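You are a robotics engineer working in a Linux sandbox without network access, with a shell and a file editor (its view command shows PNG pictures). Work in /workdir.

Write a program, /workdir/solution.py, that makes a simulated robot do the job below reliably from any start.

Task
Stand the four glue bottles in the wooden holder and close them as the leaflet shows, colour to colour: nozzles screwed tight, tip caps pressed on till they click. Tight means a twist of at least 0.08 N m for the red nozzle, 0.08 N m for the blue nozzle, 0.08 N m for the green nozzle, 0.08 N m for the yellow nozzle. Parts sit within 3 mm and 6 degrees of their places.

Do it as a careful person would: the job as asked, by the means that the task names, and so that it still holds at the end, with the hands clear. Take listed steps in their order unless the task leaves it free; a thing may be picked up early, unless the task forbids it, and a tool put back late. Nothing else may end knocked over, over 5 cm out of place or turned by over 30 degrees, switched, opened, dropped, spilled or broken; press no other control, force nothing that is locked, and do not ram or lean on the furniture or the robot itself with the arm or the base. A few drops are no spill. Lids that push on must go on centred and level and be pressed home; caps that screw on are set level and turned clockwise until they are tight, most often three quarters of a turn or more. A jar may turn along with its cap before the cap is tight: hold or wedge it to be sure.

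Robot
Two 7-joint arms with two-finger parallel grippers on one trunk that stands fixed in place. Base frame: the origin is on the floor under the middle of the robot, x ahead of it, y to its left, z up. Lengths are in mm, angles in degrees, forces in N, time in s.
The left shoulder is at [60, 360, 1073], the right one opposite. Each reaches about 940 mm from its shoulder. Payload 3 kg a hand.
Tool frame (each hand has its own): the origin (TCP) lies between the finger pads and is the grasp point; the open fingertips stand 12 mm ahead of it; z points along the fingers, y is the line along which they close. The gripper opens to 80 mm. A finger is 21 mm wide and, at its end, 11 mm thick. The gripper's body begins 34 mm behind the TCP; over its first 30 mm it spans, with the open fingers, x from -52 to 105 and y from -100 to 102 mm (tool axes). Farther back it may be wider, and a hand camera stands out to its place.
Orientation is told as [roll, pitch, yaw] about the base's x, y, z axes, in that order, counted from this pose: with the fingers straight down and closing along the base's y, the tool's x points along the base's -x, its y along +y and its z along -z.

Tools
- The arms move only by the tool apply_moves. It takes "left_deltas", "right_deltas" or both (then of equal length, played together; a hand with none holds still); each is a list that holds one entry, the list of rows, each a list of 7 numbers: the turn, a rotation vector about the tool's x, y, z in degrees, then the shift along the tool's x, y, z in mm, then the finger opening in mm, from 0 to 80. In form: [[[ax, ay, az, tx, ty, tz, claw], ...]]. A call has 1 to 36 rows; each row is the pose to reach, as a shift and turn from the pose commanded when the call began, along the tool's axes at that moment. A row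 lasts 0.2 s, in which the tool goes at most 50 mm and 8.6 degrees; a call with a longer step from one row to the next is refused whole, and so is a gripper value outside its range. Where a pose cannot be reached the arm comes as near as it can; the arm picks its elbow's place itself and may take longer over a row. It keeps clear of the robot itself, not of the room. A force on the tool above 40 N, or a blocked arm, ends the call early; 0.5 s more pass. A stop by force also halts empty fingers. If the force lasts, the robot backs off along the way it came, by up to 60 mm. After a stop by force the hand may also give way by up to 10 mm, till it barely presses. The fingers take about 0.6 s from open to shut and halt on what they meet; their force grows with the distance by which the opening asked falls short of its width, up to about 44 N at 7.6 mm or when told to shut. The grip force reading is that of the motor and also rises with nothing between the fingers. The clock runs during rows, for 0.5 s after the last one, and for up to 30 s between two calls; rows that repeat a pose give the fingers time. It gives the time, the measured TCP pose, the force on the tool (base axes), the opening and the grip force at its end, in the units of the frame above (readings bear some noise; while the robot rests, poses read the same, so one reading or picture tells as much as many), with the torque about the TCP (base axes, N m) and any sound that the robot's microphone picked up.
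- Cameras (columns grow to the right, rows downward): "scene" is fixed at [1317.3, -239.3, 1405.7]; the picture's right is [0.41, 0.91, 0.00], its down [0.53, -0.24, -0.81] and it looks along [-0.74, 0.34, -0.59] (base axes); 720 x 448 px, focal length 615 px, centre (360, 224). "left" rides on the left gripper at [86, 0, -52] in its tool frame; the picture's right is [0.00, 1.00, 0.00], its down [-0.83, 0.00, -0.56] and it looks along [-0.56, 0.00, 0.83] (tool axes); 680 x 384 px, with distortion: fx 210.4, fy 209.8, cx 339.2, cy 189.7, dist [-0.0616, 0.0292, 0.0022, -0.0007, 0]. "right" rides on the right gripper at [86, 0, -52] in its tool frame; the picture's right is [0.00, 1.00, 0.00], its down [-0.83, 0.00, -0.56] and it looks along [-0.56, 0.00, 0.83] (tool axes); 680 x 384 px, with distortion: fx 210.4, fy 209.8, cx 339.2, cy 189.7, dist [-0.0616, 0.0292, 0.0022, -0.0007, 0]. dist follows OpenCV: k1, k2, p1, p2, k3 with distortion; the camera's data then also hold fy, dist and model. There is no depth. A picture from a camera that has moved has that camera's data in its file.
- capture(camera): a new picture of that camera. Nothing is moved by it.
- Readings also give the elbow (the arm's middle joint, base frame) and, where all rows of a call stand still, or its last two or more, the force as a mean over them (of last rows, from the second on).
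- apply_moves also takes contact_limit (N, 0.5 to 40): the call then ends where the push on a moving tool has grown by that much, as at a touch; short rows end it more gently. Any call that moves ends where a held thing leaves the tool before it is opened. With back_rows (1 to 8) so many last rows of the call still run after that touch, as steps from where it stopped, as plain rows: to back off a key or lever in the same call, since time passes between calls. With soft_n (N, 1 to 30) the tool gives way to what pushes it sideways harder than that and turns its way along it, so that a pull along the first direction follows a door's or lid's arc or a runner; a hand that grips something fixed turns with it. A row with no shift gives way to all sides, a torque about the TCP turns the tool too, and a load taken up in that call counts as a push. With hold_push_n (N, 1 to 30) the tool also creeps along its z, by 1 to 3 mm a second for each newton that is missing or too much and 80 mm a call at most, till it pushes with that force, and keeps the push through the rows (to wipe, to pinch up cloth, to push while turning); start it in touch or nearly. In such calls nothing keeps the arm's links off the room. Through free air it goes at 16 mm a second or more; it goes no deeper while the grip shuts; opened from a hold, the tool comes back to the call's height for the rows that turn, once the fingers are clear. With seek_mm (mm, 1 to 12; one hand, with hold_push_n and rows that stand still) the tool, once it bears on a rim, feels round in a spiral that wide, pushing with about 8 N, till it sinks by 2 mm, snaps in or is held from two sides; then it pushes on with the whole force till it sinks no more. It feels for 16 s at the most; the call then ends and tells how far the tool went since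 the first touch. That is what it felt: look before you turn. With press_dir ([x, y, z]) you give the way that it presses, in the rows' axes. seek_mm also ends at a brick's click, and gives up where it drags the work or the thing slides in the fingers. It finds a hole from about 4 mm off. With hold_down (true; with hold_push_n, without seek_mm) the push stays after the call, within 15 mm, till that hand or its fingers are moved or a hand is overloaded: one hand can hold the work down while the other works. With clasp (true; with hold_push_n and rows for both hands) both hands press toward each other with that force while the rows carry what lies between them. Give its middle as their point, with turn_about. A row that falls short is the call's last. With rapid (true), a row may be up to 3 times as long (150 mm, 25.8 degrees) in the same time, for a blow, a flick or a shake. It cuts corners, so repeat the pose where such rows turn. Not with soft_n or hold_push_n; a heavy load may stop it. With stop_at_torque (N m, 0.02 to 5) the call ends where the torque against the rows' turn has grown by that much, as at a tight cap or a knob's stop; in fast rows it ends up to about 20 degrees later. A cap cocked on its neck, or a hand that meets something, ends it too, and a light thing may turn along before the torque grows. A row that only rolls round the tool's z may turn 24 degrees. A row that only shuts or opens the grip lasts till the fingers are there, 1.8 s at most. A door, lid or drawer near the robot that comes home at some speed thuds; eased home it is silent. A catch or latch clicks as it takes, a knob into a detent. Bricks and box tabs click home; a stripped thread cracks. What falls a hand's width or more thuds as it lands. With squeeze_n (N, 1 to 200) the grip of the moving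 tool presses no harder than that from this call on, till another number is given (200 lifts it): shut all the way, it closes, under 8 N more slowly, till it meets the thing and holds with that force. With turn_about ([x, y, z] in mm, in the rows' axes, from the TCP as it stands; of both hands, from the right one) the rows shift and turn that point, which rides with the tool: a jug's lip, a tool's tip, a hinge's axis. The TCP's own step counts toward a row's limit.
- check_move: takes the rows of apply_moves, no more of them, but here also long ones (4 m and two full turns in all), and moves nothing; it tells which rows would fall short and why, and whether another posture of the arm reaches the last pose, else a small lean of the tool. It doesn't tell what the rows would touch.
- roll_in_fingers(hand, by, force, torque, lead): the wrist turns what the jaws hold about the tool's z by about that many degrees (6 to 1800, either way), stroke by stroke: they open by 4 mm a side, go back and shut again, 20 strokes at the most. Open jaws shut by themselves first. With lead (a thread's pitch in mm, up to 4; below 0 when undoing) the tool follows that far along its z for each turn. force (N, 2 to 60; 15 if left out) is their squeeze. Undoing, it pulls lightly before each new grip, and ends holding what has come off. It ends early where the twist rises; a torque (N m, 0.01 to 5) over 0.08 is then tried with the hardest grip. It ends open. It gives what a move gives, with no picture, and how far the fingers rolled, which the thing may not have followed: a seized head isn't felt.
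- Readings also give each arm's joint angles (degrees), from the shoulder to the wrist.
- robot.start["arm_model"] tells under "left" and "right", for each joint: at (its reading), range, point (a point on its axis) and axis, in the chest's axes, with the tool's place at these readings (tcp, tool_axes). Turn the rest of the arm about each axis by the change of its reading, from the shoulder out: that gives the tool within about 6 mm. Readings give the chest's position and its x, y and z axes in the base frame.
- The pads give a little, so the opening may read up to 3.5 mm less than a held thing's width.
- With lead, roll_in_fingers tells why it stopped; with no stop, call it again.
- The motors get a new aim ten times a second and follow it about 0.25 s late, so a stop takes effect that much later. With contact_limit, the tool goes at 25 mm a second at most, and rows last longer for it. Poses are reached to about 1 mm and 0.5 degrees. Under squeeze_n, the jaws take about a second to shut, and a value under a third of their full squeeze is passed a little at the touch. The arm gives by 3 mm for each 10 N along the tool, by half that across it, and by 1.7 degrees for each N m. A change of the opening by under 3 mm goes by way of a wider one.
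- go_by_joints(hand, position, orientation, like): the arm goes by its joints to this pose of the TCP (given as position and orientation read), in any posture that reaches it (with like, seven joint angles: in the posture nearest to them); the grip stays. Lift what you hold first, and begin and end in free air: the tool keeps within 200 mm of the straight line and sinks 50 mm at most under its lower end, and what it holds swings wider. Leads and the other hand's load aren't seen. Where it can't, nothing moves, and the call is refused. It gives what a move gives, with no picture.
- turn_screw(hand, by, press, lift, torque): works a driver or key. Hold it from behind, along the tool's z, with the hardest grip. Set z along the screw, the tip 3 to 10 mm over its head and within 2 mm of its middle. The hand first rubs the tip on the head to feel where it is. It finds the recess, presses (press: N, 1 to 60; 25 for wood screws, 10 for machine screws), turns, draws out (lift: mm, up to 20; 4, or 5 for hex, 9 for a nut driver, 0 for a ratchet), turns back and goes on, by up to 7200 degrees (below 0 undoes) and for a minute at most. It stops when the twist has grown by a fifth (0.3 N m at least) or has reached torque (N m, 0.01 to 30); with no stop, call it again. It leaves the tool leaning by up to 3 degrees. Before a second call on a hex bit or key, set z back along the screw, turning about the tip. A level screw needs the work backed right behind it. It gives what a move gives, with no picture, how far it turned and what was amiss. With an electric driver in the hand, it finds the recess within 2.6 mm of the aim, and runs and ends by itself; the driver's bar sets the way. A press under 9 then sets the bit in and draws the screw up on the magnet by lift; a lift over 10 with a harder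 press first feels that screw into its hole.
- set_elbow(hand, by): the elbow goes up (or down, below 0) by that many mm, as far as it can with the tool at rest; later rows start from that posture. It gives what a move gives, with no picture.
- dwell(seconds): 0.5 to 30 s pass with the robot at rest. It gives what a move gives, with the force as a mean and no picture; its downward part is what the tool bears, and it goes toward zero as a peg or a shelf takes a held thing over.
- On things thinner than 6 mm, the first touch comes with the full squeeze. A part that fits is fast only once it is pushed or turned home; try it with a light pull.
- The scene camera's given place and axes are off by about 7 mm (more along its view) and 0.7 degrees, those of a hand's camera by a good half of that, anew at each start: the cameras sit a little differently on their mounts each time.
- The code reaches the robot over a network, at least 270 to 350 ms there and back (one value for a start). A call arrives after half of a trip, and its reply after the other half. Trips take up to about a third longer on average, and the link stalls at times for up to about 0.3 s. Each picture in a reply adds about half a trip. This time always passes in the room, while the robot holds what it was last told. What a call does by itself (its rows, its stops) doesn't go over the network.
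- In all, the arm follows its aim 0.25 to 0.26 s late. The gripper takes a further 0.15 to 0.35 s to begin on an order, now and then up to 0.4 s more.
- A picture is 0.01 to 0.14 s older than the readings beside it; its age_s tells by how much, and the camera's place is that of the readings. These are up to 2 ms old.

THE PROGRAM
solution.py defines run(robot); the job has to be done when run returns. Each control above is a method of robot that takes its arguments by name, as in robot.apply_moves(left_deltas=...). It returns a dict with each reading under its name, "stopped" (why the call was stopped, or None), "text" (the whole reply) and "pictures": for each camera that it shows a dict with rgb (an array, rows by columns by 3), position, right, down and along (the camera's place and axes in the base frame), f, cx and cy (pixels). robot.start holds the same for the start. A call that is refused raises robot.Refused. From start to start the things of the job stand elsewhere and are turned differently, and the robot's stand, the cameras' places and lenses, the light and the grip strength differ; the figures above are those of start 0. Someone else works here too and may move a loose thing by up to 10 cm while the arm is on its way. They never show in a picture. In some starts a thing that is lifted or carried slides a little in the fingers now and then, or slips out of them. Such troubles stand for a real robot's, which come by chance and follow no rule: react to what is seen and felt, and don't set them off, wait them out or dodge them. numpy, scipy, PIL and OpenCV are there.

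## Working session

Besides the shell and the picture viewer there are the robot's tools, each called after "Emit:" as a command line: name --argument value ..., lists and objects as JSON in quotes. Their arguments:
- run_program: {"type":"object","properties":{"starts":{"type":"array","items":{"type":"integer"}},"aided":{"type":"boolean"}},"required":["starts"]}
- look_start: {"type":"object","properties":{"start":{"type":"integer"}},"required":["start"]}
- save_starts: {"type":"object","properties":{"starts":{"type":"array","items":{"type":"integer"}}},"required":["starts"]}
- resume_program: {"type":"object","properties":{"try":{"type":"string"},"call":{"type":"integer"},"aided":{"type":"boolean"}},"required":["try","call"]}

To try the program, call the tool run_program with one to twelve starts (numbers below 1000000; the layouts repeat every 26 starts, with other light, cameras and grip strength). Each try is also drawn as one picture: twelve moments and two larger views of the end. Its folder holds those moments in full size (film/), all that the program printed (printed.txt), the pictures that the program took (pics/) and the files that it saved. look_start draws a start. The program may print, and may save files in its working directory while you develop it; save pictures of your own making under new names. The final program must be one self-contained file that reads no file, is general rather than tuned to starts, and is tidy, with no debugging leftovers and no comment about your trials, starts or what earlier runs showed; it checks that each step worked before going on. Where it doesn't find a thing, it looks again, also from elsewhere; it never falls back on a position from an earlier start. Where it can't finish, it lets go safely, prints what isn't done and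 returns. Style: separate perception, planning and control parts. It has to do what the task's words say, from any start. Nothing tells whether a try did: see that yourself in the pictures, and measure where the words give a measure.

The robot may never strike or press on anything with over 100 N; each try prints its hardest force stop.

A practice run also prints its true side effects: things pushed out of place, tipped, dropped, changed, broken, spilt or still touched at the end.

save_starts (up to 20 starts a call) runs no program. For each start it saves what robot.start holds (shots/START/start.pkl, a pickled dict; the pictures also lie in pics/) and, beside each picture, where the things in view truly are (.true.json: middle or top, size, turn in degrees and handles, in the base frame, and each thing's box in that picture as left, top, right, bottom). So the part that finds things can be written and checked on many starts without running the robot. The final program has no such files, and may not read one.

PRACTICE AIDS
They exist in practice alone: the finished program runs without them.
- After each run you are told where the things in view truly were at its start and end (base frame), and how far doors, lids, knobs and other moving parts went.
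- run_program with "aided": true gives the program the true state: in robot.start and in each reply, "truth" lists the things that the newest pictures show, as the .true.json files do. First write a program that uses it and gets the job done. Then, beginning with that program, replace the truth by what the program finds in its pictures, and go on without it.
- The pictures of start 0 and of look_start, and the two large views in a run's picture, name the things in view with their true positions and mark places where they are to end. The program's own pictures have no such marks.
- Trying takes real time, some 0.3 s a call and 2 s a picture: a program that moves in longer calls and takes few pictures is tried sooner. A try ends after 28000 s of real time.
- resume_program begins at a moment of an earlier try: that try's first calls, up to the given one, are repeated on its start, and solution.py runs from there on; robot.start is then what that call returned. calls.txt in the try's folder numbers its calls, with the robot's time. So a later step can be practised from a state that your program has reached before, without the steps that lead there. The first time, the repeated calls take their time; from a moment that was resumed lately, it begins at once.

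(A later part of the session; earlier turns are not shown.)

Emit:
run_program --starts '[0,4,6]'

```text
start 0: the program ran to its end; ended at 58 s after 27 calls; force stops 0; side effects: none; picture: runs/011_start0/film.png
truly, at the start (base frame, mm): red-labelled glue bottle middle [848.0, -36.0, 793.0], turned -161.0 degrees; blue-labelled glue bottle middle [694.0, 163.0, 793.0], turned -19.0 degrees; green-labelled glue bottle middle [818.0, 171.0, 793.0], turned -178.0 degrees; yellow-labelled glue bottle middle [544.0, 186.0, 793.0], turned -48.0 degrees; red nozzle middle [790.0, 268.0, 757.0], turned 127.0 degrees; red tip cap middle [607.0, -49.0, 752.0], turned 136.0 degrees; blue nozzle middle [507.0, -16.0, 757.0], turned 128.0 degrees; blue tip cap middle [877.0, 101.0, 752.0], turned 20.0 degrees; green nozzle middle [653.0, -45.0, 757.0], turned 170.0 degrees; green tip cap middle [473.0, 55.0, 752.0], turned -75.0 degrees; yellow nozzle middle [676.0, -94.0, 757.0], turned -76.0 degrees; yellow tip cap middle [535.0, -73.0, 752.0], turned -58.0 degrees; glue bottle leaflet middle [752.0, 416.0, 873.0], turned -2.0 degrees
truly, at the end (base frame, mm): red-labelled glue bottle middle [848.0, -36.0, 793.0], turned -161.0 degrees; blue-labelled glue bottle middle [694.0, 163.0, 793.0], turned -19.0 degrees; green-labelled glue bottle middle [818.0, 171.0, 793.0], turned -178.0 degrees; yellow-labelled glue bottle middle [544.0, 186.0, 793.0], turned -48.0 degrees; red nozzle middle [790.0, 268.0, 757.0], turned 127.0 degrees; red tip cap middle [607.0, -49.0, 752.0], turned 136.0 degrees; blue nozzle middle [507.0, -16.0, 757.0], turned 128.0 degrees; blue tip cap middle [877.0, 101.0, 752.0], turned 20.0 degrees; green nozzle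 middle [653.0, -45.0, 757.0], turned 170.0 degrees; green tip cap middle [473.0, 55.0, 752.0], turned -75.0 degrees; yellow nozzle middle [676.0, -94.0, 757.0], turned -76.0 degrees; yellow tip cap middle [535.0, -73.0, 752.0], turned -58.0 degrees; yellow pouch bundle middle [935.0, 80.0, 748.0], turned -4.0 degrees; white pouch bundle middle [935.0, -55.0, 748.0], turned 3.0 degrees; glue bottle leaflet middle [752.0, 416.0, 873.0], turned -2.0 degrees; pink pouch bundle middle [935.0, 215.0, 748.0], turned 2.0 degrees
right [591.67  57.34 965.74] -45 15 err [-0.27  0.56  0.36] cam [ 0.09  0.62 -0.28  0.09  0.02 -0.08] [26.7 30.   9.7 92.4 11.4 61.1 74.6] [35. 30.  0. 93. 17. 62. 71.]
right [651.5   57.44 910.4 ] 0 -12 err [ 0.2  -0.44 -0.6 ] cam [-0.56  0.41 -0.09 -0.03 -0.04 -0.04] [ 31.1  36.6   6.   92.6 -16.   42.4  47.1] [ 36.  36.   0.  93. -11.  42.  44.]
right [ 623.96   25.27 1005.52] 45 20 err [-0.26  0.23  0.88] cam [-0.42 -0.12 -0.37  0.02  0.01 -0.  ] [ 25.4  44.4  16.8  60.9 -13.6  96.   -4.3] [35. 44.  0. 61. -3. 95. -9.]
right [734.17  29.99 935.28] 120 0 err [ 0.33 -1.29  0.02] cam [-0.19 -0.52 -0.54 -0.03 -0.02 -0.07] [ 15.2  56.   27.1  56.6 -23.4  72.  -80.6] [ 30.  53.   0.  57.  -0.  70. -90.]
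right [632.56  65.05 910.52] 165 25 err [-0.46  0.05 -0.32] cam [ 0.59 -0.24 -0.13  0.01 -0.09 -0.07] [ 19.   36.6  24.1  97.1 -52.   44.8 -90.7] [  39.   34.    0.   99.  -34.   38. -100.]
right [609.8   65.65 955.74] 205 5 err [ 0.2  -0.45 -1.04] cam [ 0.79  0.01 -0.36  0.02 -0.06 -0.05] [   1.    38.9   45.2   94.   -34.    55.8 -147.3] [  38.   30.    0.   95.   -1.   50. -166.]
left [591.67  57.34 965.74] 53 15 err [ 0.33 -1.04  0.16] cam [ 0.5   0.3   0.08  0.05 -0.05 -0.11] [  8.8  20.   18.9 109.2  10.4  55.   73.6] [ 26.  19.   0. 109.  18.  56.  69.]
left [652.01  50.07 910.4 ] 8 -12 err [-0.51 -0.07  0.3 ] cam [ 0.07  0.05 -0.   -0.02  0.05 -0.13] [ 15.8  28.3  13.7 107.3 -22.7  37.4  53. ] [ 29.  27.   0. 108. -12.  36.  46.]
left [ 637.77   75.64 1005.52] -37 20 err [ 0.63 -0.24 -0.32] cam [ 0.3   0.19  0.24  0.02  0.04 -0.04] [  9.1  35.8  25.   77.3 -15.7  90.   -1.6] [27. 33.  0. 78. -3. 89. -9.]
left [749.    75.95 935.28] -112 0 err [-0.    0.05 -0.28] cam [-0.21 -0.29  0.19  0.07  0.02 -0.13] [ -1.4  49.7  35.7  72.3 -28.9  66.9 -75.8] [ 22.  44.   0.  74.   0.  63. -89.]
left [633.92  45.32 910.52] -157 25 err [0.18 0.48 0.58] cam [-0.37  0.29 -0.21  0.08 -0.07 -0.1 ] [  0.1  30.   34.1 110.5 -58.1  42.9 -84.4] [ 31.  25.   0. 113. -39.  33. -95.]
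left [610.78  51.5  955.74] -197 5 err [-0.58  0.3  -0.54] cam [-0.06  0.33  0.04 -0.01  0.01 -0.09] [ -20.9   31.9   55.7  110.   -35.7   51.1 -144.6] [  29.   19.    0.  112.   -2.   44. -166.]
[664.78  59.87 739.66] 0.07848945690615194 [array([-0.88, -1.96, -3.49, -0.13, -0.05, -0.21]), array([ 3.81,  0.9 , -0.83, -0.48,  0.06,  0.22])] 7.205624103546143
[0.18, 0.13, 0.27, 0.37, 0.16, 0.19, 0.37, 0.28, 0.25, 0.24, 0.19, 0.2, 0.38, 0.27]

start 4: the program ran to its end; ended at 59 s after 27 calls; force stops 0; side effects: none; picture: runs/011_start4/film.png
truly, at the start (base frame, mm): red-labelled glue bottle middle [712.0, 98.0, 793.0], turned 150.0 degrees; blue-labelled glue bottle middle [560.0, -117.0, 793.0], turned -41.0 degrees; green-labelled glue bottle middle [908.0, -121.0, 793.0], turned 75.0 degrees; yellow-labelled glue bottle middle [496.0, -11.0, 793.0], turned 42.0 degrees; red nozzle middle [863.0, 51.0, 757.0], turned 39.0 degrees; red tip cap middle [775.0, 3.0, 752.0], turned -35.0 degrees; blue nozzle middle [642.0, -188.0, 757.0], turned -73.0 degrees; blue tip cap middle [499.0, -127.0, 752.0], turned 162.0 degrees; green nozzle middle [786.0, -296.0, 757.0], turned 115.0 degrees; green tip cap middle [803.0, 62.0, 752.0], turned -68.0 degrees; yellow nozzle middle [697.0, -270.0, 757.0], turned 180.0 degrees; yellow tip cap middle [841.0, -225.0, 752.0], turned 33.0 degrees
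truly, at the end (base frame, mm): red-labelled glue bottle middle [712.0, 98.0, 793.0], turned 150.0 degrees; blue-labelled glue bottle middle [560.0, -117.0, 793.0], turned -41.0 degrees; green-labelled glue bottle middle [908.0, -121.0, 793.0], turned 75.0 degrees; yellow-labelled glue bottle middle [496.0, -11.0, 793.0], turned 42.0 degrees; red nozzle middle [863.0, 51.0, 757.0], turned 39.0 degrees; red tip cap middle [775.0, 3.0, 752.0], turned -35.0 degrees; blue nozzle middle [642.0, -188.0, 757.0], turned -73.0 degrees; blue tip cap middle [499.0, -127.0, 752.0], turned 162.0 degrees; green nozzle middle [786.0, -296.0, 757.0], turned 115.0 degrees; green tip cap middle [803.0, 62.0, 752.0], turned -68.0 degrees; yellow nozzle middle [697.0, -270.0, 757.0], turned 180.0 degrees; yellow tip cap middle [841.0, -225.0, 752.0], turned 33.0 degrees; glue bottle leaflet middle [988.0, 168.0, 873.0], turned -45.0 degrees; yellow pouch bundle middle [930.0, -251.0, 748.0], turned -49.0 degrees; white pouch bundle middle [834.0, -346.0, 748.0], turned -42.0 degrees; pink pouch bundle middle [1025.0, -156.0, 748.0], turned -43.0 degrees
right [669.53 -27.56 970.02] -57 15 err [ 0.37 -0.14  0.18] cam [ 0.86 -0.16 -0.09  0.06  0.09 -0.01] [15.3 33.1 12.3 87.4  9.3 62.6 78.1] [25. 32.  0. 87. 17. 63. 74.]
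right [698.08 -95.24 914.74] -12 -12 err [ 0.02 -0.06 -0.04] cam [ 0.44  0.43 -0.4  -0.07  0.02 -0.02] [ 16.   30.8   8.2 102.  -17.3  38.8  47. ] [ 23.  30.   0. 102. -11.  38.  44.]
right [ 694.15  -93.44 1009.84] 33 20 err [-0.15 -0.56  0.16] cam [ 0.1   0.53 -0.14 -0.03  0.04 -0.04] [ 13.5  46.1  18.1  57.6 -14.5  97.8  -4.3] [24. 45.  0. 58. -3. 97. -9.]
right [ 781.72 -152.65  939.64] 108 0 err [-0.12 -0.05 -0.04] cam [-0.89  0.36 -0.35  0.01 -0.1   0.02] [ -3.   48.4  28.8  70.5 -23.4  66.6 -81.6] [ 16.  45.   0.  71.  -0.  64. -92.]
right [691.96 -63.64 914.84] 153 25 err [ 0.14  0.24 -0.34] cam [-0.41 -0.04 -0.04 -0.04 -0.09  0.07] [  3.6  34.7  28.1 100.6 -53.9  45.  -89.2] [ 28.  31.   0. 103. -35.  37. -99.]
right [688.94 -22.99 960.02] 193 5 err [-0.14  0.09 -0.12] cam [-0.33 -0.28 -0.36  0.04 -0.02  0.03] [  -6.8   42.2   45.6   88.   -35.3   59.4 -145.5] [  28.   33.    0.   90.   -2.   53. -164.]
left [669.53 -27.56 970.02] 46 15 err [0.67 0.46 1.08] cam [-0.03 -0.3   0.18 -0.09 -0.    0.01] [20.5 39.9 11.9 75.6  7.5 68.9 73.4] [29. 39.  0. 76. 15. 70. 69.]
left [ 697.05 -106.62  914.74] 1 -12 err [ 0.15  0.32 -0.14] cam [-0.18 -0.12  0.18 -0.01  0.01  0.  ] [ 31.5  49.6   8.9  69.3 -17.5  53.1  47.9] [ 38.  49.   0.  70. -10.  52.  44.]
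left [ 630.54  -12.55 1009.84] -44 20 err [0.36 0.05 0.16] cam [ 0.01 -0.07 -0.1  -0.03 -0.    0.  ] [ 22.6  44.5  19.3  60.7 -14.9  96.8  -3.5] [34. 43.  0. 61. -3. 96. -9.]
left [718.16 -72.19 939.64] -119 0 err [ 0.04 -0.11  0.16] cam [ 0.02  0.25  0.19  0.08 -0.04  0.03] [ 19.2  59.5  29.1  50.1 -25.7  75.5 -76.5] [ 33.  56.   0.  51.   0.  73. -85.]
left [689.97 -85.6  914.84] -164 25 err [ 0.33  0.8  -0.54] cam [-0.07  0.    0.33  0.09 -0.1   0.02] [ 20.4  46.6  24.7  79.9 -50.3  51.3 -96.8] [  38.   43.    0.   82.  -30.   44. -106.]
left [687.8  -35.59 960.02] -204 5 err [ 0.4   0.79 -0.42] cam [ 0.23 -0.17  0.   -0.03 -0.03  0.01] [   1.3   47.1   44.    79.   -36.    62.7 -153.4] [  32.   38.    0.   81.   -1.   56. -171.]
[724.25 -74.14 739.71] -44.95267642125322 [array([ 0.23,  2.53,  3.6 , -0.46,  0.35,  0.2 ]), array([-3.87, -3.08,  2.2 , -0.36, -0.18,  0.13])] 6.989173412322998
[0.18, 0.21, 0.3, 0.32, 0.21, 0.41, 0.19, 0.27, 0.28, 0.45, 0.26, 0.25, 0.28, 0.29]

start 6: the program ran to its end; ended at 55 s after 27 calls; force stops 0; side effects: none; picture: runs/011_start6/film.png
truly, at the start (base frame, mm): red-labelled glue bottle middle [552.0, 209.0, 793.0], turned -28.0 degrees; blue-labelled glue bottle middle [361.0, 297.0, 793.0], turned 95.0 degrees; green-labelled glue bottle middle [647.0, 238.0, 793.0], turned 165.0 degrees; yellow-labelled glue bottle middle [542.0, 280.0, 793.0], turned -174.0 degrees; red nozzle middle [379.0, 219.0, 757.0], turned -30.0 degrees; red tip cap middle [452.0, -4.0, 752.0], turned -75.0 degrees; blue nozzle middle [445.0, -58.0, 757.0], turned 75.0 degrees; blue tip cap middle [485.0, 228.0, 752.0], turned -138.0 degrees; green nozzle middle [460.0, 282.0, 757.0], turned 51.0 degrees; green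 tip cap middle [309.0, 200.0, 752.0], turned 125.0 degrees; yellow nozzle middle [627.0, -49.0, 757.0], turned 34.0 degrees; yellow tip cap middle [426.0, 231.0, 752.0], turned -94.0 degrees; glue bottle leaflet middle [465.0, 454.0, 873.0], turned 0.0 degrees; white pouch bundle middle [735.0, -5.0, 748.0], turned 3.0 degrees; yellow pouch bundle middle [735.0, 130.0, 748.0], turned -4.0 degrees; pink pouch bundle middle [735.0, 265.0, 748.0], turned 2.0 degrees
truly, at the end (base frame, mm): red-labelled glue bottle middle [552.0, 209.0, 793.0], turned -28.0 degrees; blue-labelled glue bottle middle [361.0, 297.0, 793.0], turned 95.0 degrees; green-labelled glue bottle middle [647.0, 238.0, 793.0], turned 165.0 degrees; yellow-labelled glue bottle middle [542.0, 280.0, 793.0], turned -174.0 degrees; red nozzle middle [379.0, 219.0, 757.0], turned -30.0 degrees; red tip cap middle [452.0, -4.0, 752.0], turned -75.0 degrees; blue nozzle middle [445.0, -58.0, 757.0], turned 75.0 degrees; blue tip cap middle [485.0, 228.0, 752.0], turned -138.0 degrees; green nozzle middle [460.0, 282.0, 757.0], turned 51.0 degrees; green tip cap middle [309.0, 200.0, 752.0], turned 125.0 degrees; yellow nozzle middle [627.0, -49.0, 757.0], turned 34.0 degrees; yellow tip cap middle [426.0, 231.0, 752.0], turned -94.0 degrees; glue bottle leaflet middle [465.0, 454.0, 873.0], turned 0.0 degrees; yellow pouch bundle middle [735.0, 130.0, 748.0], turned -4.0 degrees; white pouch bundle middle [735.0, -5.0, 748.0], turned 3.0 degrees; pink pouch bundle middle [735.0, 265.0, 748.0], turned 2.0 degrees
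right [393.45 106.4  972.97] -31 15 err [ 0.85  0.3  -0.17] cam [ 0.6  -0.45 -0.2  -0.02  0.03 -0.09] [ 38.6  12.5  12.7 117.9  14.8  53.1  72.5] [ 51.  12.   0. 118.  19.  54.  70.]
right [454.84  94.6  917.68] 14 -12 err [-0.34  1.2  -0.78] cam [ 0.48  0.21 -0.55 -0.03  0.02 -0.07] [ 41.   17.7   8.9 122.7 -18.7  31.1  50.1] [ 50.  17.   0. 123. -14.  31.  47.]
right [ 448.19   80.95 1012.78] 59 20 err [-0.09  1.35 -0.08] cam [ 0.8   0.33 -0.13 -0.03 -0.02 -0.09] [33.4 23.3 19.3 94.2 -9.7 84.1 -3.7] [50. 22.  0. 95. -3. 83. -9.]
right [557.32  92.7  942.57] 134 0 err [-1.32 -0.7  -0.17] cam [-0.32  0.51 -0.33  0.   -0.02 -0.04] [ 18.2  32.   28.2  97.  -17.5  55.5 -81.4] [ 42.  29.   0.  97.   0.  54. -92.]
right [433.31 107.11 917.78] 179 25 err [-0.11  0.49  1.22] cam [-0.44 -0.07 -0.58 -0.01 -0.08  0.  ] [ 27.7  18.6  26.6 123.2 -52.6  35.8 -84.7] [ 53.  17.   0. 125. -42.  31. -91.]
right [408.93 119.04 962.97] 219 5 err [-1.03  0.86  0.53] cam [-0.54 -0.47 -0.64  0.   -0.07 -0.02] [   9.5   18.2   46.4  119.7  -20.6   44.3 -150.8] [  54.   13.    0.  120.   -2.   42. -164.]
left [393.45 106.4  972.97] 48 15 err [-0.75 -0.6   2.13] cam [-0.06  0.02  0.2  -0.05 -0.03 -0.11] [ -3.8 -15.2  36.6 147.   30.2  52.5  59. ] [ 33. -12.   0. 148.  20.  49.  67.]
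left [453.37 104.39 917.68] 3 -12 err [ 0.03  1.21 -0.28] cam [ 0.1   0.07 -0.09 -0.01  0.08 -0.03] [ -9.   -1.5  42.3 149.2 -15.8  23.2  50.3] [ 33.  -1.   0. 149. -18.  23.  52.]
left [ 441.32  126.86 1012.78] -42 20 err [0.38 0.54 0.42] cam [-0.02  0.21  0.28  0.05 -0.01 -0.04] [ -4.3  -2.4  36.6 127.2  -1.9  74.3  -9.3] [ 33.  -2.   0. 127.  -3.  75.  -8.]
left [552.51 124.83 942.57] -117 0 err [0.29 0.37 0.23] cam [ 0.08  0.5  -0.05  0.05 -0.03 -0.03] [-13.4  12.4  39.5 126.6 -11.5  44.6 -83.4] [ 26.   9.   0. 127.   0.  44. -92.]
left [434.75  97.5  917.78] -162 25 err [-0.45  0.1  -0.68] cam [ 0.05  0.05  0.04  0.06 -0.11 -0.07] [ -6.8  -3.5  43.1 150.7 -48.1  24.3 -82.4] [ 36.  -3.   0. 150. -51.  26. -80.]
left [411.95  98.85 962.97] -202 5 err [-0.35 -0.25 -0.27] cam [ 0.17 -0.34 -0.14  0.03 -0.02 -0.09] [  16.   -12.    21.5  150.5    5.3   35.8 -168.9] [  37.  -11.    0.  150.   -2.   36. -164.]
[464.44 109.68 739.89] 0.015958901544774223 [array([ 2.34,  0.51, -9.24, -0.2 , -0.11,  0.14]), array([ 1.16, -3.22,  3.73, -0.34,  0.29,  0.34])] 7.523482799530029
[0.18, 0.18, 0.21, 0.34, 0.2, 0.12, 0.3, 0.36, 0.26, 0.35, 0.14, 0.3, 0.26, 0.53]
```

```bash
cd /workdir; for d in $(ls -d runs/* | tail -3); do echo $d; tail -2 $d/printed.txt; done; head -12 $d/printed.txt | sed 's/  */ /g'
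```

```text
runs/011_start0
[664.78  59.87 739.66] 0.07848945690615194 [array([-0.88, -1.96, -3.49, -0.13, -0.05, -0.21]), array([ 3.81,  0.9 , -0.83, -0.48,  0.06,  0.22])] 7.205624103546143
[0.18, 0.13, 0.27, 0.37, 0.16, 0.19, 0.37, 0.28, 0.25, 0.24, 0.19, 0.2, 0.38, 0.27]
runs/011_start4
[724.25 -74.14 739.71] -44.95267642125322 [array([ 0.23,  2.53,  3.6 , -0.46,  0.35,  0.2 ]), array([-3.87, -3.08,  2.2 , -0.36, -0.18,  0.13])] 6.989173412322998
[0.18, 0.21, 0.3, 0.32, 0.21, 0.41, 0.19, 0.27, 0.28, 0.45, 0.26, 0.25, 0.28, 0.29]
runs/011_start6
[464.44 109.68 739.89] 0.015958901544774223 [array([ 2.34,  0.51, -9.24, -0.2 , -0.11,  0.14]), array([ 1.16, -3.22,  3.73, -0.34,  0.29,  0.34])] 7.523482799530029
[0.18, 0.18, 0.21, 0.34, 0.2, 0.12, 0.3, 0.36, 0.26, 0.35, 0.14, 0.3, 0.26, 0.53]
right [393.45 106.4 972.97] -31 15 err [ 0.85 0.3 -0.17] cam [ 0.6 -0.45 -0.2 -0.02 0.03 -0.09] [ 38.6 12.5 12.7 117.9 14.8 53.1 72.5] [ 51. 12. 0. 118. 19. 54. 70.]
right [454.84 94.6 917.68] 14 -12 err [-0.34 1.2 -0.78] cam [ 0.48 0.21 -0.55 -0.03 0.02 -0.07] [ 41. 17.7 8.9 122.7 -18.7 31.1 50.1] [ 50. 17. 0. 123. -14. 31. 47.]
right [ 448.19 80.95 1012.78] 59 20 err [-0.09 1.35 -0.08] cam [ 0.8 0.33 -0.13 -0.03 -0.02 -0.09] [33.4 23.3 19.3 94.2 -9.7 84.1 -3.7] [50. 22. 0. 95. -3. 83. -9.]
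right [557.32 92.7 942.57] 134 0 err [-1.32 -0.7 -0.17] cam [-0.32 0.51 -0.33 0. -0.02 -0.04] [ 18.2 32. 28.2 97. -17.5 55.5 -81.4] [ 42. 29. 0. 97. 0. 54. -92.]
right [433.31 107.11 917.78] 179 25 err [-0.11 0.49 1.22] cam [-0.44 -0.07 -0.58 -0.01 -0.08 0. ] [ 27.7 18.6 26.6 123.2 -52.6 35.8 -84.7] [ 53. 17. 0. 125. -42. 31. -91.]
right [408.93 119.04 962.97] 219 5 err [-1.03 0.86 0.53] cam [-0.54 -0.47 -0.64 0. -0.07 -0.02] [ 9.5 18.2 46.4 119.7 -20.6 44.3 -150.8] [ 54. 13. 0. 120. -2. 42. -164.]
left [393.45 106.4 972.97] 48 15 err [-0.75 -0.6 2.13] cam [-0.06 0.02 0.2 -0.05 -0.03 -0.11] [ -3.8 -15.2 36.6 147. 30.2 52.5 59. ] [ 33. -12. 0. 148. 20. 49. 67.]
left [453.37 104.39 917.68] 3 -12 err [ 0.03 1.21 -0.28] cam [ 0.1 0.07 -0.09 -0.01 0.08 -0.03] [ -9. -1.5 42.3 149.2 -15.8 23.2 50.3] [ 33. -1. 0. 149. -18. 23. 52.]
left [ 441.32 126.86 1012.78] -42 20 err [0.38 0.54 0.42] cam [-0.02 0.21 0.28 0.05 -0.01 -0.04] [ -4.3 -2.4 36.6 127.2 -1.9 74.3 -9.3] [ 33. -2. 0. 127. -3. 75. -8.]
left [552.51 124.83 942.57] -117 0 err [0.29 0.37 0.23] cam [ 0.08 0.5 -0.05 0.05 -0.03 -0.03] [-13.4 12.4 39.5 126.6 -11.5 44.6 -83.4] [ 26. 9. 0. 127. 0. 44. -92.]
left [434.75 97.5 917.78] -162 25 err [-0.45 0.1 -0.68] cam [ 0.05 0.05 0.04 0.06 -0.11 -0.07] [ -6.8 -3.5 43.1 150.7 -48.1 24.3 -82.4] [ 36. -3. 0. 150. -51. 26. -80.]
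left [411.95 98.85 962.97] -202 5 err [-0.35 -0.25 -0.27] cam [ 0.17 -0.34 -0.14 0.03 -0.02 -0.09] [ 16. -12. 21.5 150.5 5.3 35.8 -168.9] [ 37. -11. 0. 150. -2. 36. -164.]
```

```bash
cd /workdir && ls -la . src dev runs && cat dev/build.sh
```

```text
.:
total 68
drwxr-xr-x  8 agent agent  4096 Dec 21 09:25 .
drwxr-xr-x 22 root  root   4096 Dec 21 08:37 ..
drwxr-xr-x  2 agent agent  4096 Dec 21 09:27 dev
drwxr-xr-x  2 agent agent  4096 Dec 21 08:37 pics
drwxr-xr-x 13 agent agent  4096 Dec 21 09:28 runs
drwxr-xr-x 28 agent agent  4096 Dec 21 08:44 shots
-rw-r--r--  1 agent agent 32358 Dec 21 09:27 solution.py
drwxr-xr-x  2 agent agent  4096 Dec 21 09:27 src
drwxr-xr-x  3 agent agent  4096 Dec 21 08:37 start0

dev:
total 68
drwxr-xr-x 2 agent agent 4096 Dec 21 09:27 .
drwxr-xr-x 8 agent agent 4096 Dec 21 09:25 ..
-rw-r--r-- 1 agent agent 1899 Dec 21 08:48 ba.py
-rwxr-xr-x 1 agent agent  129 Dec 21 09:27 build.sh
-rw-r--r-- 1 agent agent 1858 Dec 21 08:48 cam.py
-rw-r--r-- 1 agent agent 1213 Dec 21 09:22 col.py
-rw-r--r-- 1 agent agent 2753 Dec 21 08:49 hfit.py
-rw-r--r-- 1 agent agent 2320 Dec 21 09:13 lib0.py
-rw-r--r-- 1 agent agent  848 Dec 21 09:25 load.py
-rw-r--r-- 1 agent agent  686 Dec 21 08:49 m1.py
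-rw-r--r-- 1 agent agent  292 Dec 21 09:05 m2.py
-rw-r--r-- 1 agent agent  622 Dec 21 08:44 mont.py
-rw-r--r-- 1 agent agent  855 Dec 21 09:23 mount.py
-rw-r--r-- 1 agent agent  787 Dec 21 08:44 stat.py
-rw-r--r-- 1 agent agent  787 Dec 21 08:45 stat2.py
-rw-r--r-- 1 agent agent  308 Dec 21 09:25 t1.py
-rw-r--r-- 1 agent agent  976 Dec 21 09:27 x_survey.py

runs:
total 52
drwxr-xr-x 13 agent agent 4096 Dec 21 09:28 .
drwxr-xr-x  8 agent agent 4096 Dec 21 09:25 ..
drwxr-xr-x  3 agent agent 4096 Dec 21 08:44 003_start3
drwxr-xr-x  4 agent agent 4096 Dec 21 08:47 004_start0
drwxr-xr-x  4 agent agent 4096 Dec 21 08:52 005_start0
drwxr-xr-x  4 agent agent 4096 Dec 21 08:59 006_start0
drwxr-xr-x  4 agent agent 4096 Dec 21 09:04 007_start0
drwxr-xr-x  4 agent agent 4096 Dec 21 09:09 008_start0
drwxr-xr-x  4 agent agent 4096 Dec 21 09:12 009_start0
drwxr-xr-x  4 agent agent 4096 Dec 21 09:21 010_start0
drwxr-xr-x  4 agent agent 4096 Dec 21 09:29 011_start0
drwxr-xr-x  4 agent agent 4096 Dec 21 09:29 011_start4
drwxr-xr-x  4 agent agent 4096 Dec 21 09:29 011_start6

src:
total 48
drwxr-xr-x 2 agent agent 4096 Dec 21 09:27 .
drwxr-xr-x 8 agent agent 4096 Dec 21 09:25 ..
-rw-r--r-- 1 agent agent 3923 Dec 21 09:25 a_base.py
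-rw-r--r-- 1 agent agent 7046 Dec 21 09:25 b_view.py
-rw-r--r-- 1 agent agent 5432 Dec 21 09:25 c_edges.py
-rw-r--r-- 1 agent agent 6493 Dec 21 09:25 d_holder.py
-rw-r--r-- 1 agent agent 4636 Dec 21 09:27 h_kin.py
-rw-r--r-- 1 agent agent 3852 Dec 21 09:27 k_arm.py
#!/bin/bash
cd /workdir; cat src/*.py "$@" > solution.py; python3 -c "import ast;ast.parse(open('/workdir/solution.py').read())"
```

```bash
cd /workdir && cat src/a_base.py src/b_view.py
```

```text
"""Stands four glue bottles in their holder, screws on the nozzles and presses on the tip caps.

The file has five parts: sizes and geometry, perception, planning, control, and the job that joins them.
Lengths are in mm, angles in degrees, forces in N.
"""
import itertools
from dataclasses import dataclass, field
from functools import cached_property

import cv2
import numpy as np
from scipy.optimize import least_squares
from scipy.spatial.transform import Rotation

# ======================================================================================================================
# Sizes and geometry
# ======================================================================================================================

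HANDS = ("left", "right")
COLOURS = ("red", "blue", "green", "yellow")

# The holder's frame lies on the table under its middle: x along the pockets, the colour marks on the -y rail.
HOLDER_SIZE = np.array([254.4, 84.4, 38.0])
HOLDER_PLATE = np.array([302.0, 84.4, 8.0])
POCKET_SIZE = np.array([32.4, 59.6])
POCKET_X = 64.0 * (np.arange(4) - 1.5)
MARK_Y = (-41.2, -31.0)

UP = np.array([0.0, 0.0, 1.0])
TOOL_DOWN = np.diag([-1.0, 1.0, -1.0])


def turn(axis, degrees):
    return Rotation.from_euler(axis, degrees, degrees=True).as_matrix()


def wrap(angle, period=360.0):
    return (angle + period / 2) % period - period / 2


def heading(vector):
    return float(np.degrees(np.arctan2(vector[1], vector[0])))


def unit(vectors):
    return vectors / np.maximum(np.linalg.norm(vectors, axis=-1, keepdims=True), 1e-9)


def ramp(values, zero, one):
    return np.clip((values - zero) / (one - zero), 0.0, 1.0)


@dataclass(frozen=True, eq=False)
class Frame:
    """A place and a set of axes."""
    p: np.ndarray
    R: np.ndarray

    @staticmethod
    def upright(x, y, z, yaw=0.0):
        return Frame(np.array([x, y, z], float), turn("z", yaw))

    @staticmethod
    def step(change):
        """The frame of a shift (three numbers) and a rotation vector (three more)."""
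        return Frame(np.array(change[:3], float), cv2.Rodrigues(np.radians(np.array(change[3:6], float)))[0])

    def __matmul__(self, other):
        return Frame(self.p + self.R @ other.p, self.R @ other.R)

    def __call__(self, points):
        return np.asarray(points, float) @ self.R.T + self.p

    @property
    def inverse(self):
        return Frame(-self.R.T @ self.p, self.R.T)

    @property
    def change(self):
        return np.r_[self.p, Rotation.from_matrix(self.R).as_rotvec(degrees=True)]

    @property
    def yaw(self):
        return heading(self.R[:, 0])

    @property
    def lean(self):
        """The angle between the frame's z and the vertical."""
        return float(np.degrees(np.arccos(np.clip(self.R[2, 2], -1.0, 1.0))))

    def shifted(self, by):
        return Frame(self.p + by, self.R)


@dataclass(frozen=True, eq=False)
class HandPose:
    """A tool pose with a level closing line: yaw about the vertical, then tilt about the closing line."""
    p: np.ndarray
    yaw: float
    tilt: float = 0.0

    @cached_property
    def frame(self):
        return Frame(np.asarray(self.p, float), turn("z", self.yaw) @ TOOL_DOWN @ turn("y", self.tilt))

    @staticmethod
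    def nearest(frame):
        yaw = heading(frame.R[:, 1]) - 90.0
        rest = (turn("z", yaw) @ TOOL_DOWN).T @ frame.R
        return HandPose(frame.p, yaw, float(np.degrees(np.arctan2(rest[0, 2], rest[2, 2]))))

    def shifted(self, by):
        return HandPose(self.p + by, self.yaw, self.tilt)

    def at_height(self, z):
        return self.shifted((z - self.p[2]) * UP)

    def towards(self, other, share):
        return HandPose(self.p + share * (other.p - self.p), self.yaw + share * (other.yaw - self.yaw),
                        self.tilt + share * (other.tilt - self.tilt))


def box_corners(low, high):
    return np.array(list(itertools.product(*zip(low, high))), float)


# ======================================================================================================================
# Perception: cameras and pictures
# ======================================================================================================================

# Hue, the hue distances at which membership is full and nil, and the saturations at which it is nil and full.
HUES = {"red": (0, 9, 15, 0.30, 0.42), "blue": (222, 15, 25, 0.26, 0.38), "green": (130, 28, 42, 0.16, 0.27),
        "yellow": (50, 9, 15, 0.32, 0.45), "wood": (25, 9, 15, 0.12, 0.22)}
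# Mixes of red, green and blue that fall where a surface of that kind ends.
CHANNELS = {"red": (1.0, -1.0, 0.0), "blue": (-0.8, -0.2, 1.0), "green": (-0.9, 1.0, -0.1),
            "yellow": (0.2, 0.8, -1.0), "wood": (1.0, 0.0, -1.0), "dark": (-0.5, -0.35, -0.15),
            "any": (0.0, 0.0, 0.0)}
HAND_CAMERA = Frame(np.array([86.4, 0.0, -52.2]), turn("y", -34.2) @ turn("z", 90.0))


def white_balanced(rgb):
    """Scales red and blue so that the commonest near-grey of the brighter half becomes grey."""
    pixels = cv2.GaussianBlur(rgb, (0, 0), 1.0)[::4, ::4].reshape(-1, 3).astype(np.float32) + 1
    brightness = pixels.mean(1)
    pixels = pixels[(brightness >= np.percentile(brightness, 40)) & (pixels.min(1) < 250)]
    tint, cast = np.log(pixels[:, [0, 2]] / pixels[:, [1]]), np.zeros(2)
    for spread in (0.2, 0.12, 0.08, 0.06):
        weight = np.exp(-((tint - cast) ** 2).sum(1) / (2 * spread ** 2))
        cast = np.clip(weight @ tint / (weight.sum() + 1e-9), -0.2, 0.2)
    return (rgb * np.exp([-cast[0], 0.0, -cast[1]]) / 255).astype(np.float32)


def sample(image, uv, method=cv2.INTER_LINEAR):
    """The image's values at any array of pixel positions; zero outside."""
    flat = np.clip(uv.reshape(-1, 2), -9, 9999).astype(np.float32)
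    count, width = len(flat), 1024
    grid = np.zeros((count // width + 1, width, 2), np.float32)
    grid.reshape(-1, 2)[:count] = flat
    values = cv2.remap(image, grid, None, method)
    return values.reshape((-1,) + image.shape[2:])[:count].reshape(uv.shape[:-1] + image.shape[2:])


@dataclass
class Mount:
    """How a camera really sits, as a step from the place that the robot gives for it."""
    name: str
    error: Frame = Frame(np.zeros(3), np.eye(3))


class View:
    """One picture with its camera."""

    def __init__(self, picture, mount, opening=None):
        axes = np.array([picture["right"], picture["down"], picture["along"]], float).T
        self.given = Frame(np.array(picture["position"], float), Rotation.from_matrix(axes).as_matrix())
        self.mount, self.opening = mount, opening
        self.focal = np.array([picture["f"], picture.get("fy", picture["f"])], float)
        self.centre = np.array([picture["cx"], picture["cy"]], float)
        self.distortion = np.array(picture.get("dist", np.zeros(5)), float)
        self.rgb = np.ascontiguousarray(picture["rgb"])
        self.size = np.array(self.rgb.shape[1::-1])

    @property
    def camera(self):
        return self.given @ self.mount.error

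    @property
    def tool(self):
        """The pose of the hand that took the picture."""
        return self.given @ HAND_CAMERA.inverse

    def project(self, points, camera=None):
        camera = camera or self.camera
        local = (points - camera.p) @ camera.R
        depth = np.maximum(local[..., 2], 1e-3)
        x, y = np.clip(local[..., 0] / depth, -4, 4), np.clip(local[..., 1] / depth, -4, 4)
        k1, k2, p1, p2, k3 = self.distortion
        r2 = x * x + y * y
        radial = 1 + r2 * (k1 + r2 * (k2 + r2 * k3))
        bent = np.stack([x * radial + 2 * p1 * x * y + p2 * (r2 + 2 * x * x),
                         y * radial + 2 * p2 * x * y + p1 * (r2 + 2 * y * y)], -1)
        return bent * self.focal + self.centre

    def rays(self, uv):
        lens = np.array([[self.focal[0], 0, self.centre[0]], [0, self.focal[1], self.centre[1]], [0, 0, 1]])
        flat = cv2.undistortPointsIter(np.array(uv, float).reshape(-1, 1, 2), lens, self.distortion, None, None,
                                       (cv2.TERM_CRITERIA_COUNT, 20, 0)).reshape(-1, 2)
        return unit(np.c_[flat, np.ones(len(flat))] @ self.camera.R.T)

    @cached_property
    def image(self):
        return white_balanced(self.rgb)

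    @cached_property
    def hsv(self):
        return cv2.cvtColor(cv2.GaussianBlur(self.image, (0, 0), 0.6), cv2.COLOR_RGB2HSV)

    @cached_property
    def colour(self):
        """For each colour, how much each pixel belongs to it."""
        hue, saturation, value = cv2.split(self.hsv)
        return {name: (ramp(np.abs(wrap(hue - middle)), nil, full) * ramp(saturation, pale, rich)
                       * ramp(value, 0.04, 0.08)).astype(np.float32)
                for name, (middle, full, nil, pale, rich) in HUES.items()}

    @cached_property
    def slopes(self):
        smooth = cv2.GaussianBlur(self.image, (0, 0), 0.6)
        return [cv2.Scharr(smooth, -1, dx, 1 - dx, scale=1 / 32) for dx in (1, 0)]

    def blobs(self, colour):
        """The middles of the patches of one colour."""
        _, _, stats, middles = cv2.connectedComponentsWithStats((self.colour[colour] > 0.5).astype(np.uint8))
        return middles[1:][stats[1:, cv2.CC_STAT_AREA] >= 6]

    def cover(self, solids, grow=0):
        """A mask of what these convex solids (arrays of corners) cover in the picture."""
        mask = np.zeros(self.rgb.shape[:2], np.uint8)
        for corners in solids:
            ahead = corners[(corners - self.camera.p) @ self.camera.R[:, 2] > 5]
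            if len(ahead) > 2:
                outline = np.clip(self.project(ahead), -3000, 3000).round().astype(np.int32)
                cv2.fillConvexPoly(mask, cv2.convexHull(outline), 1)
        return cv2.dilate(mask, np.ones((2 * grow + 1,) * 2, np.uint8))

    @cached_property
    def own_hand(self):
        """Where the camera's own fingers and palm stand in the picture."""
        if self.opening is None:
            return self.cover([])
        mask = self.cover([self.tool(solid) for solid in finger_solids(self.opening)], grow=1)
        palm_edge = self.project(self.tool(np.linspace((21.0, -100.0, -34.0), (21.0, 100.0, -34.0), 21)))
        mask[int(palm_edge[:, 1].min()):] = 1
        return mask

    def clear(self, solids=()):
        """1 where the picture shows neither the hand nor these solids."""
        mask = 1.0 - (self.own_hand | self.cover(solids, grow=1)).astype(np.float32)
        mask[:2], mask[-2:], mask[:, :2], mask[:, -2:] = 0, 0, 0, 0
        return mask


def finger_solids(opening):
    """Convex pieces of the two fingers in the tool's frame."""
    sections = [(12.0, 9.0, 0.0, 11.0), (-6.0, 9.5, 0.0, 15.0), (-20.0, 10.5, 6.0, 23.0), (-36.0, 10.5, 0.0, 26.5)]
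    rings = [np.array([(x, opening / 2 + y, z) for x in (-half, half) for y in (inner, outer)])
             for z, half, inner, outer in sections]
    return [np.vstack(pair) * (1, side, 1) for pair in zip(rings, rings[1:]) for side in (-1, 1)]
```

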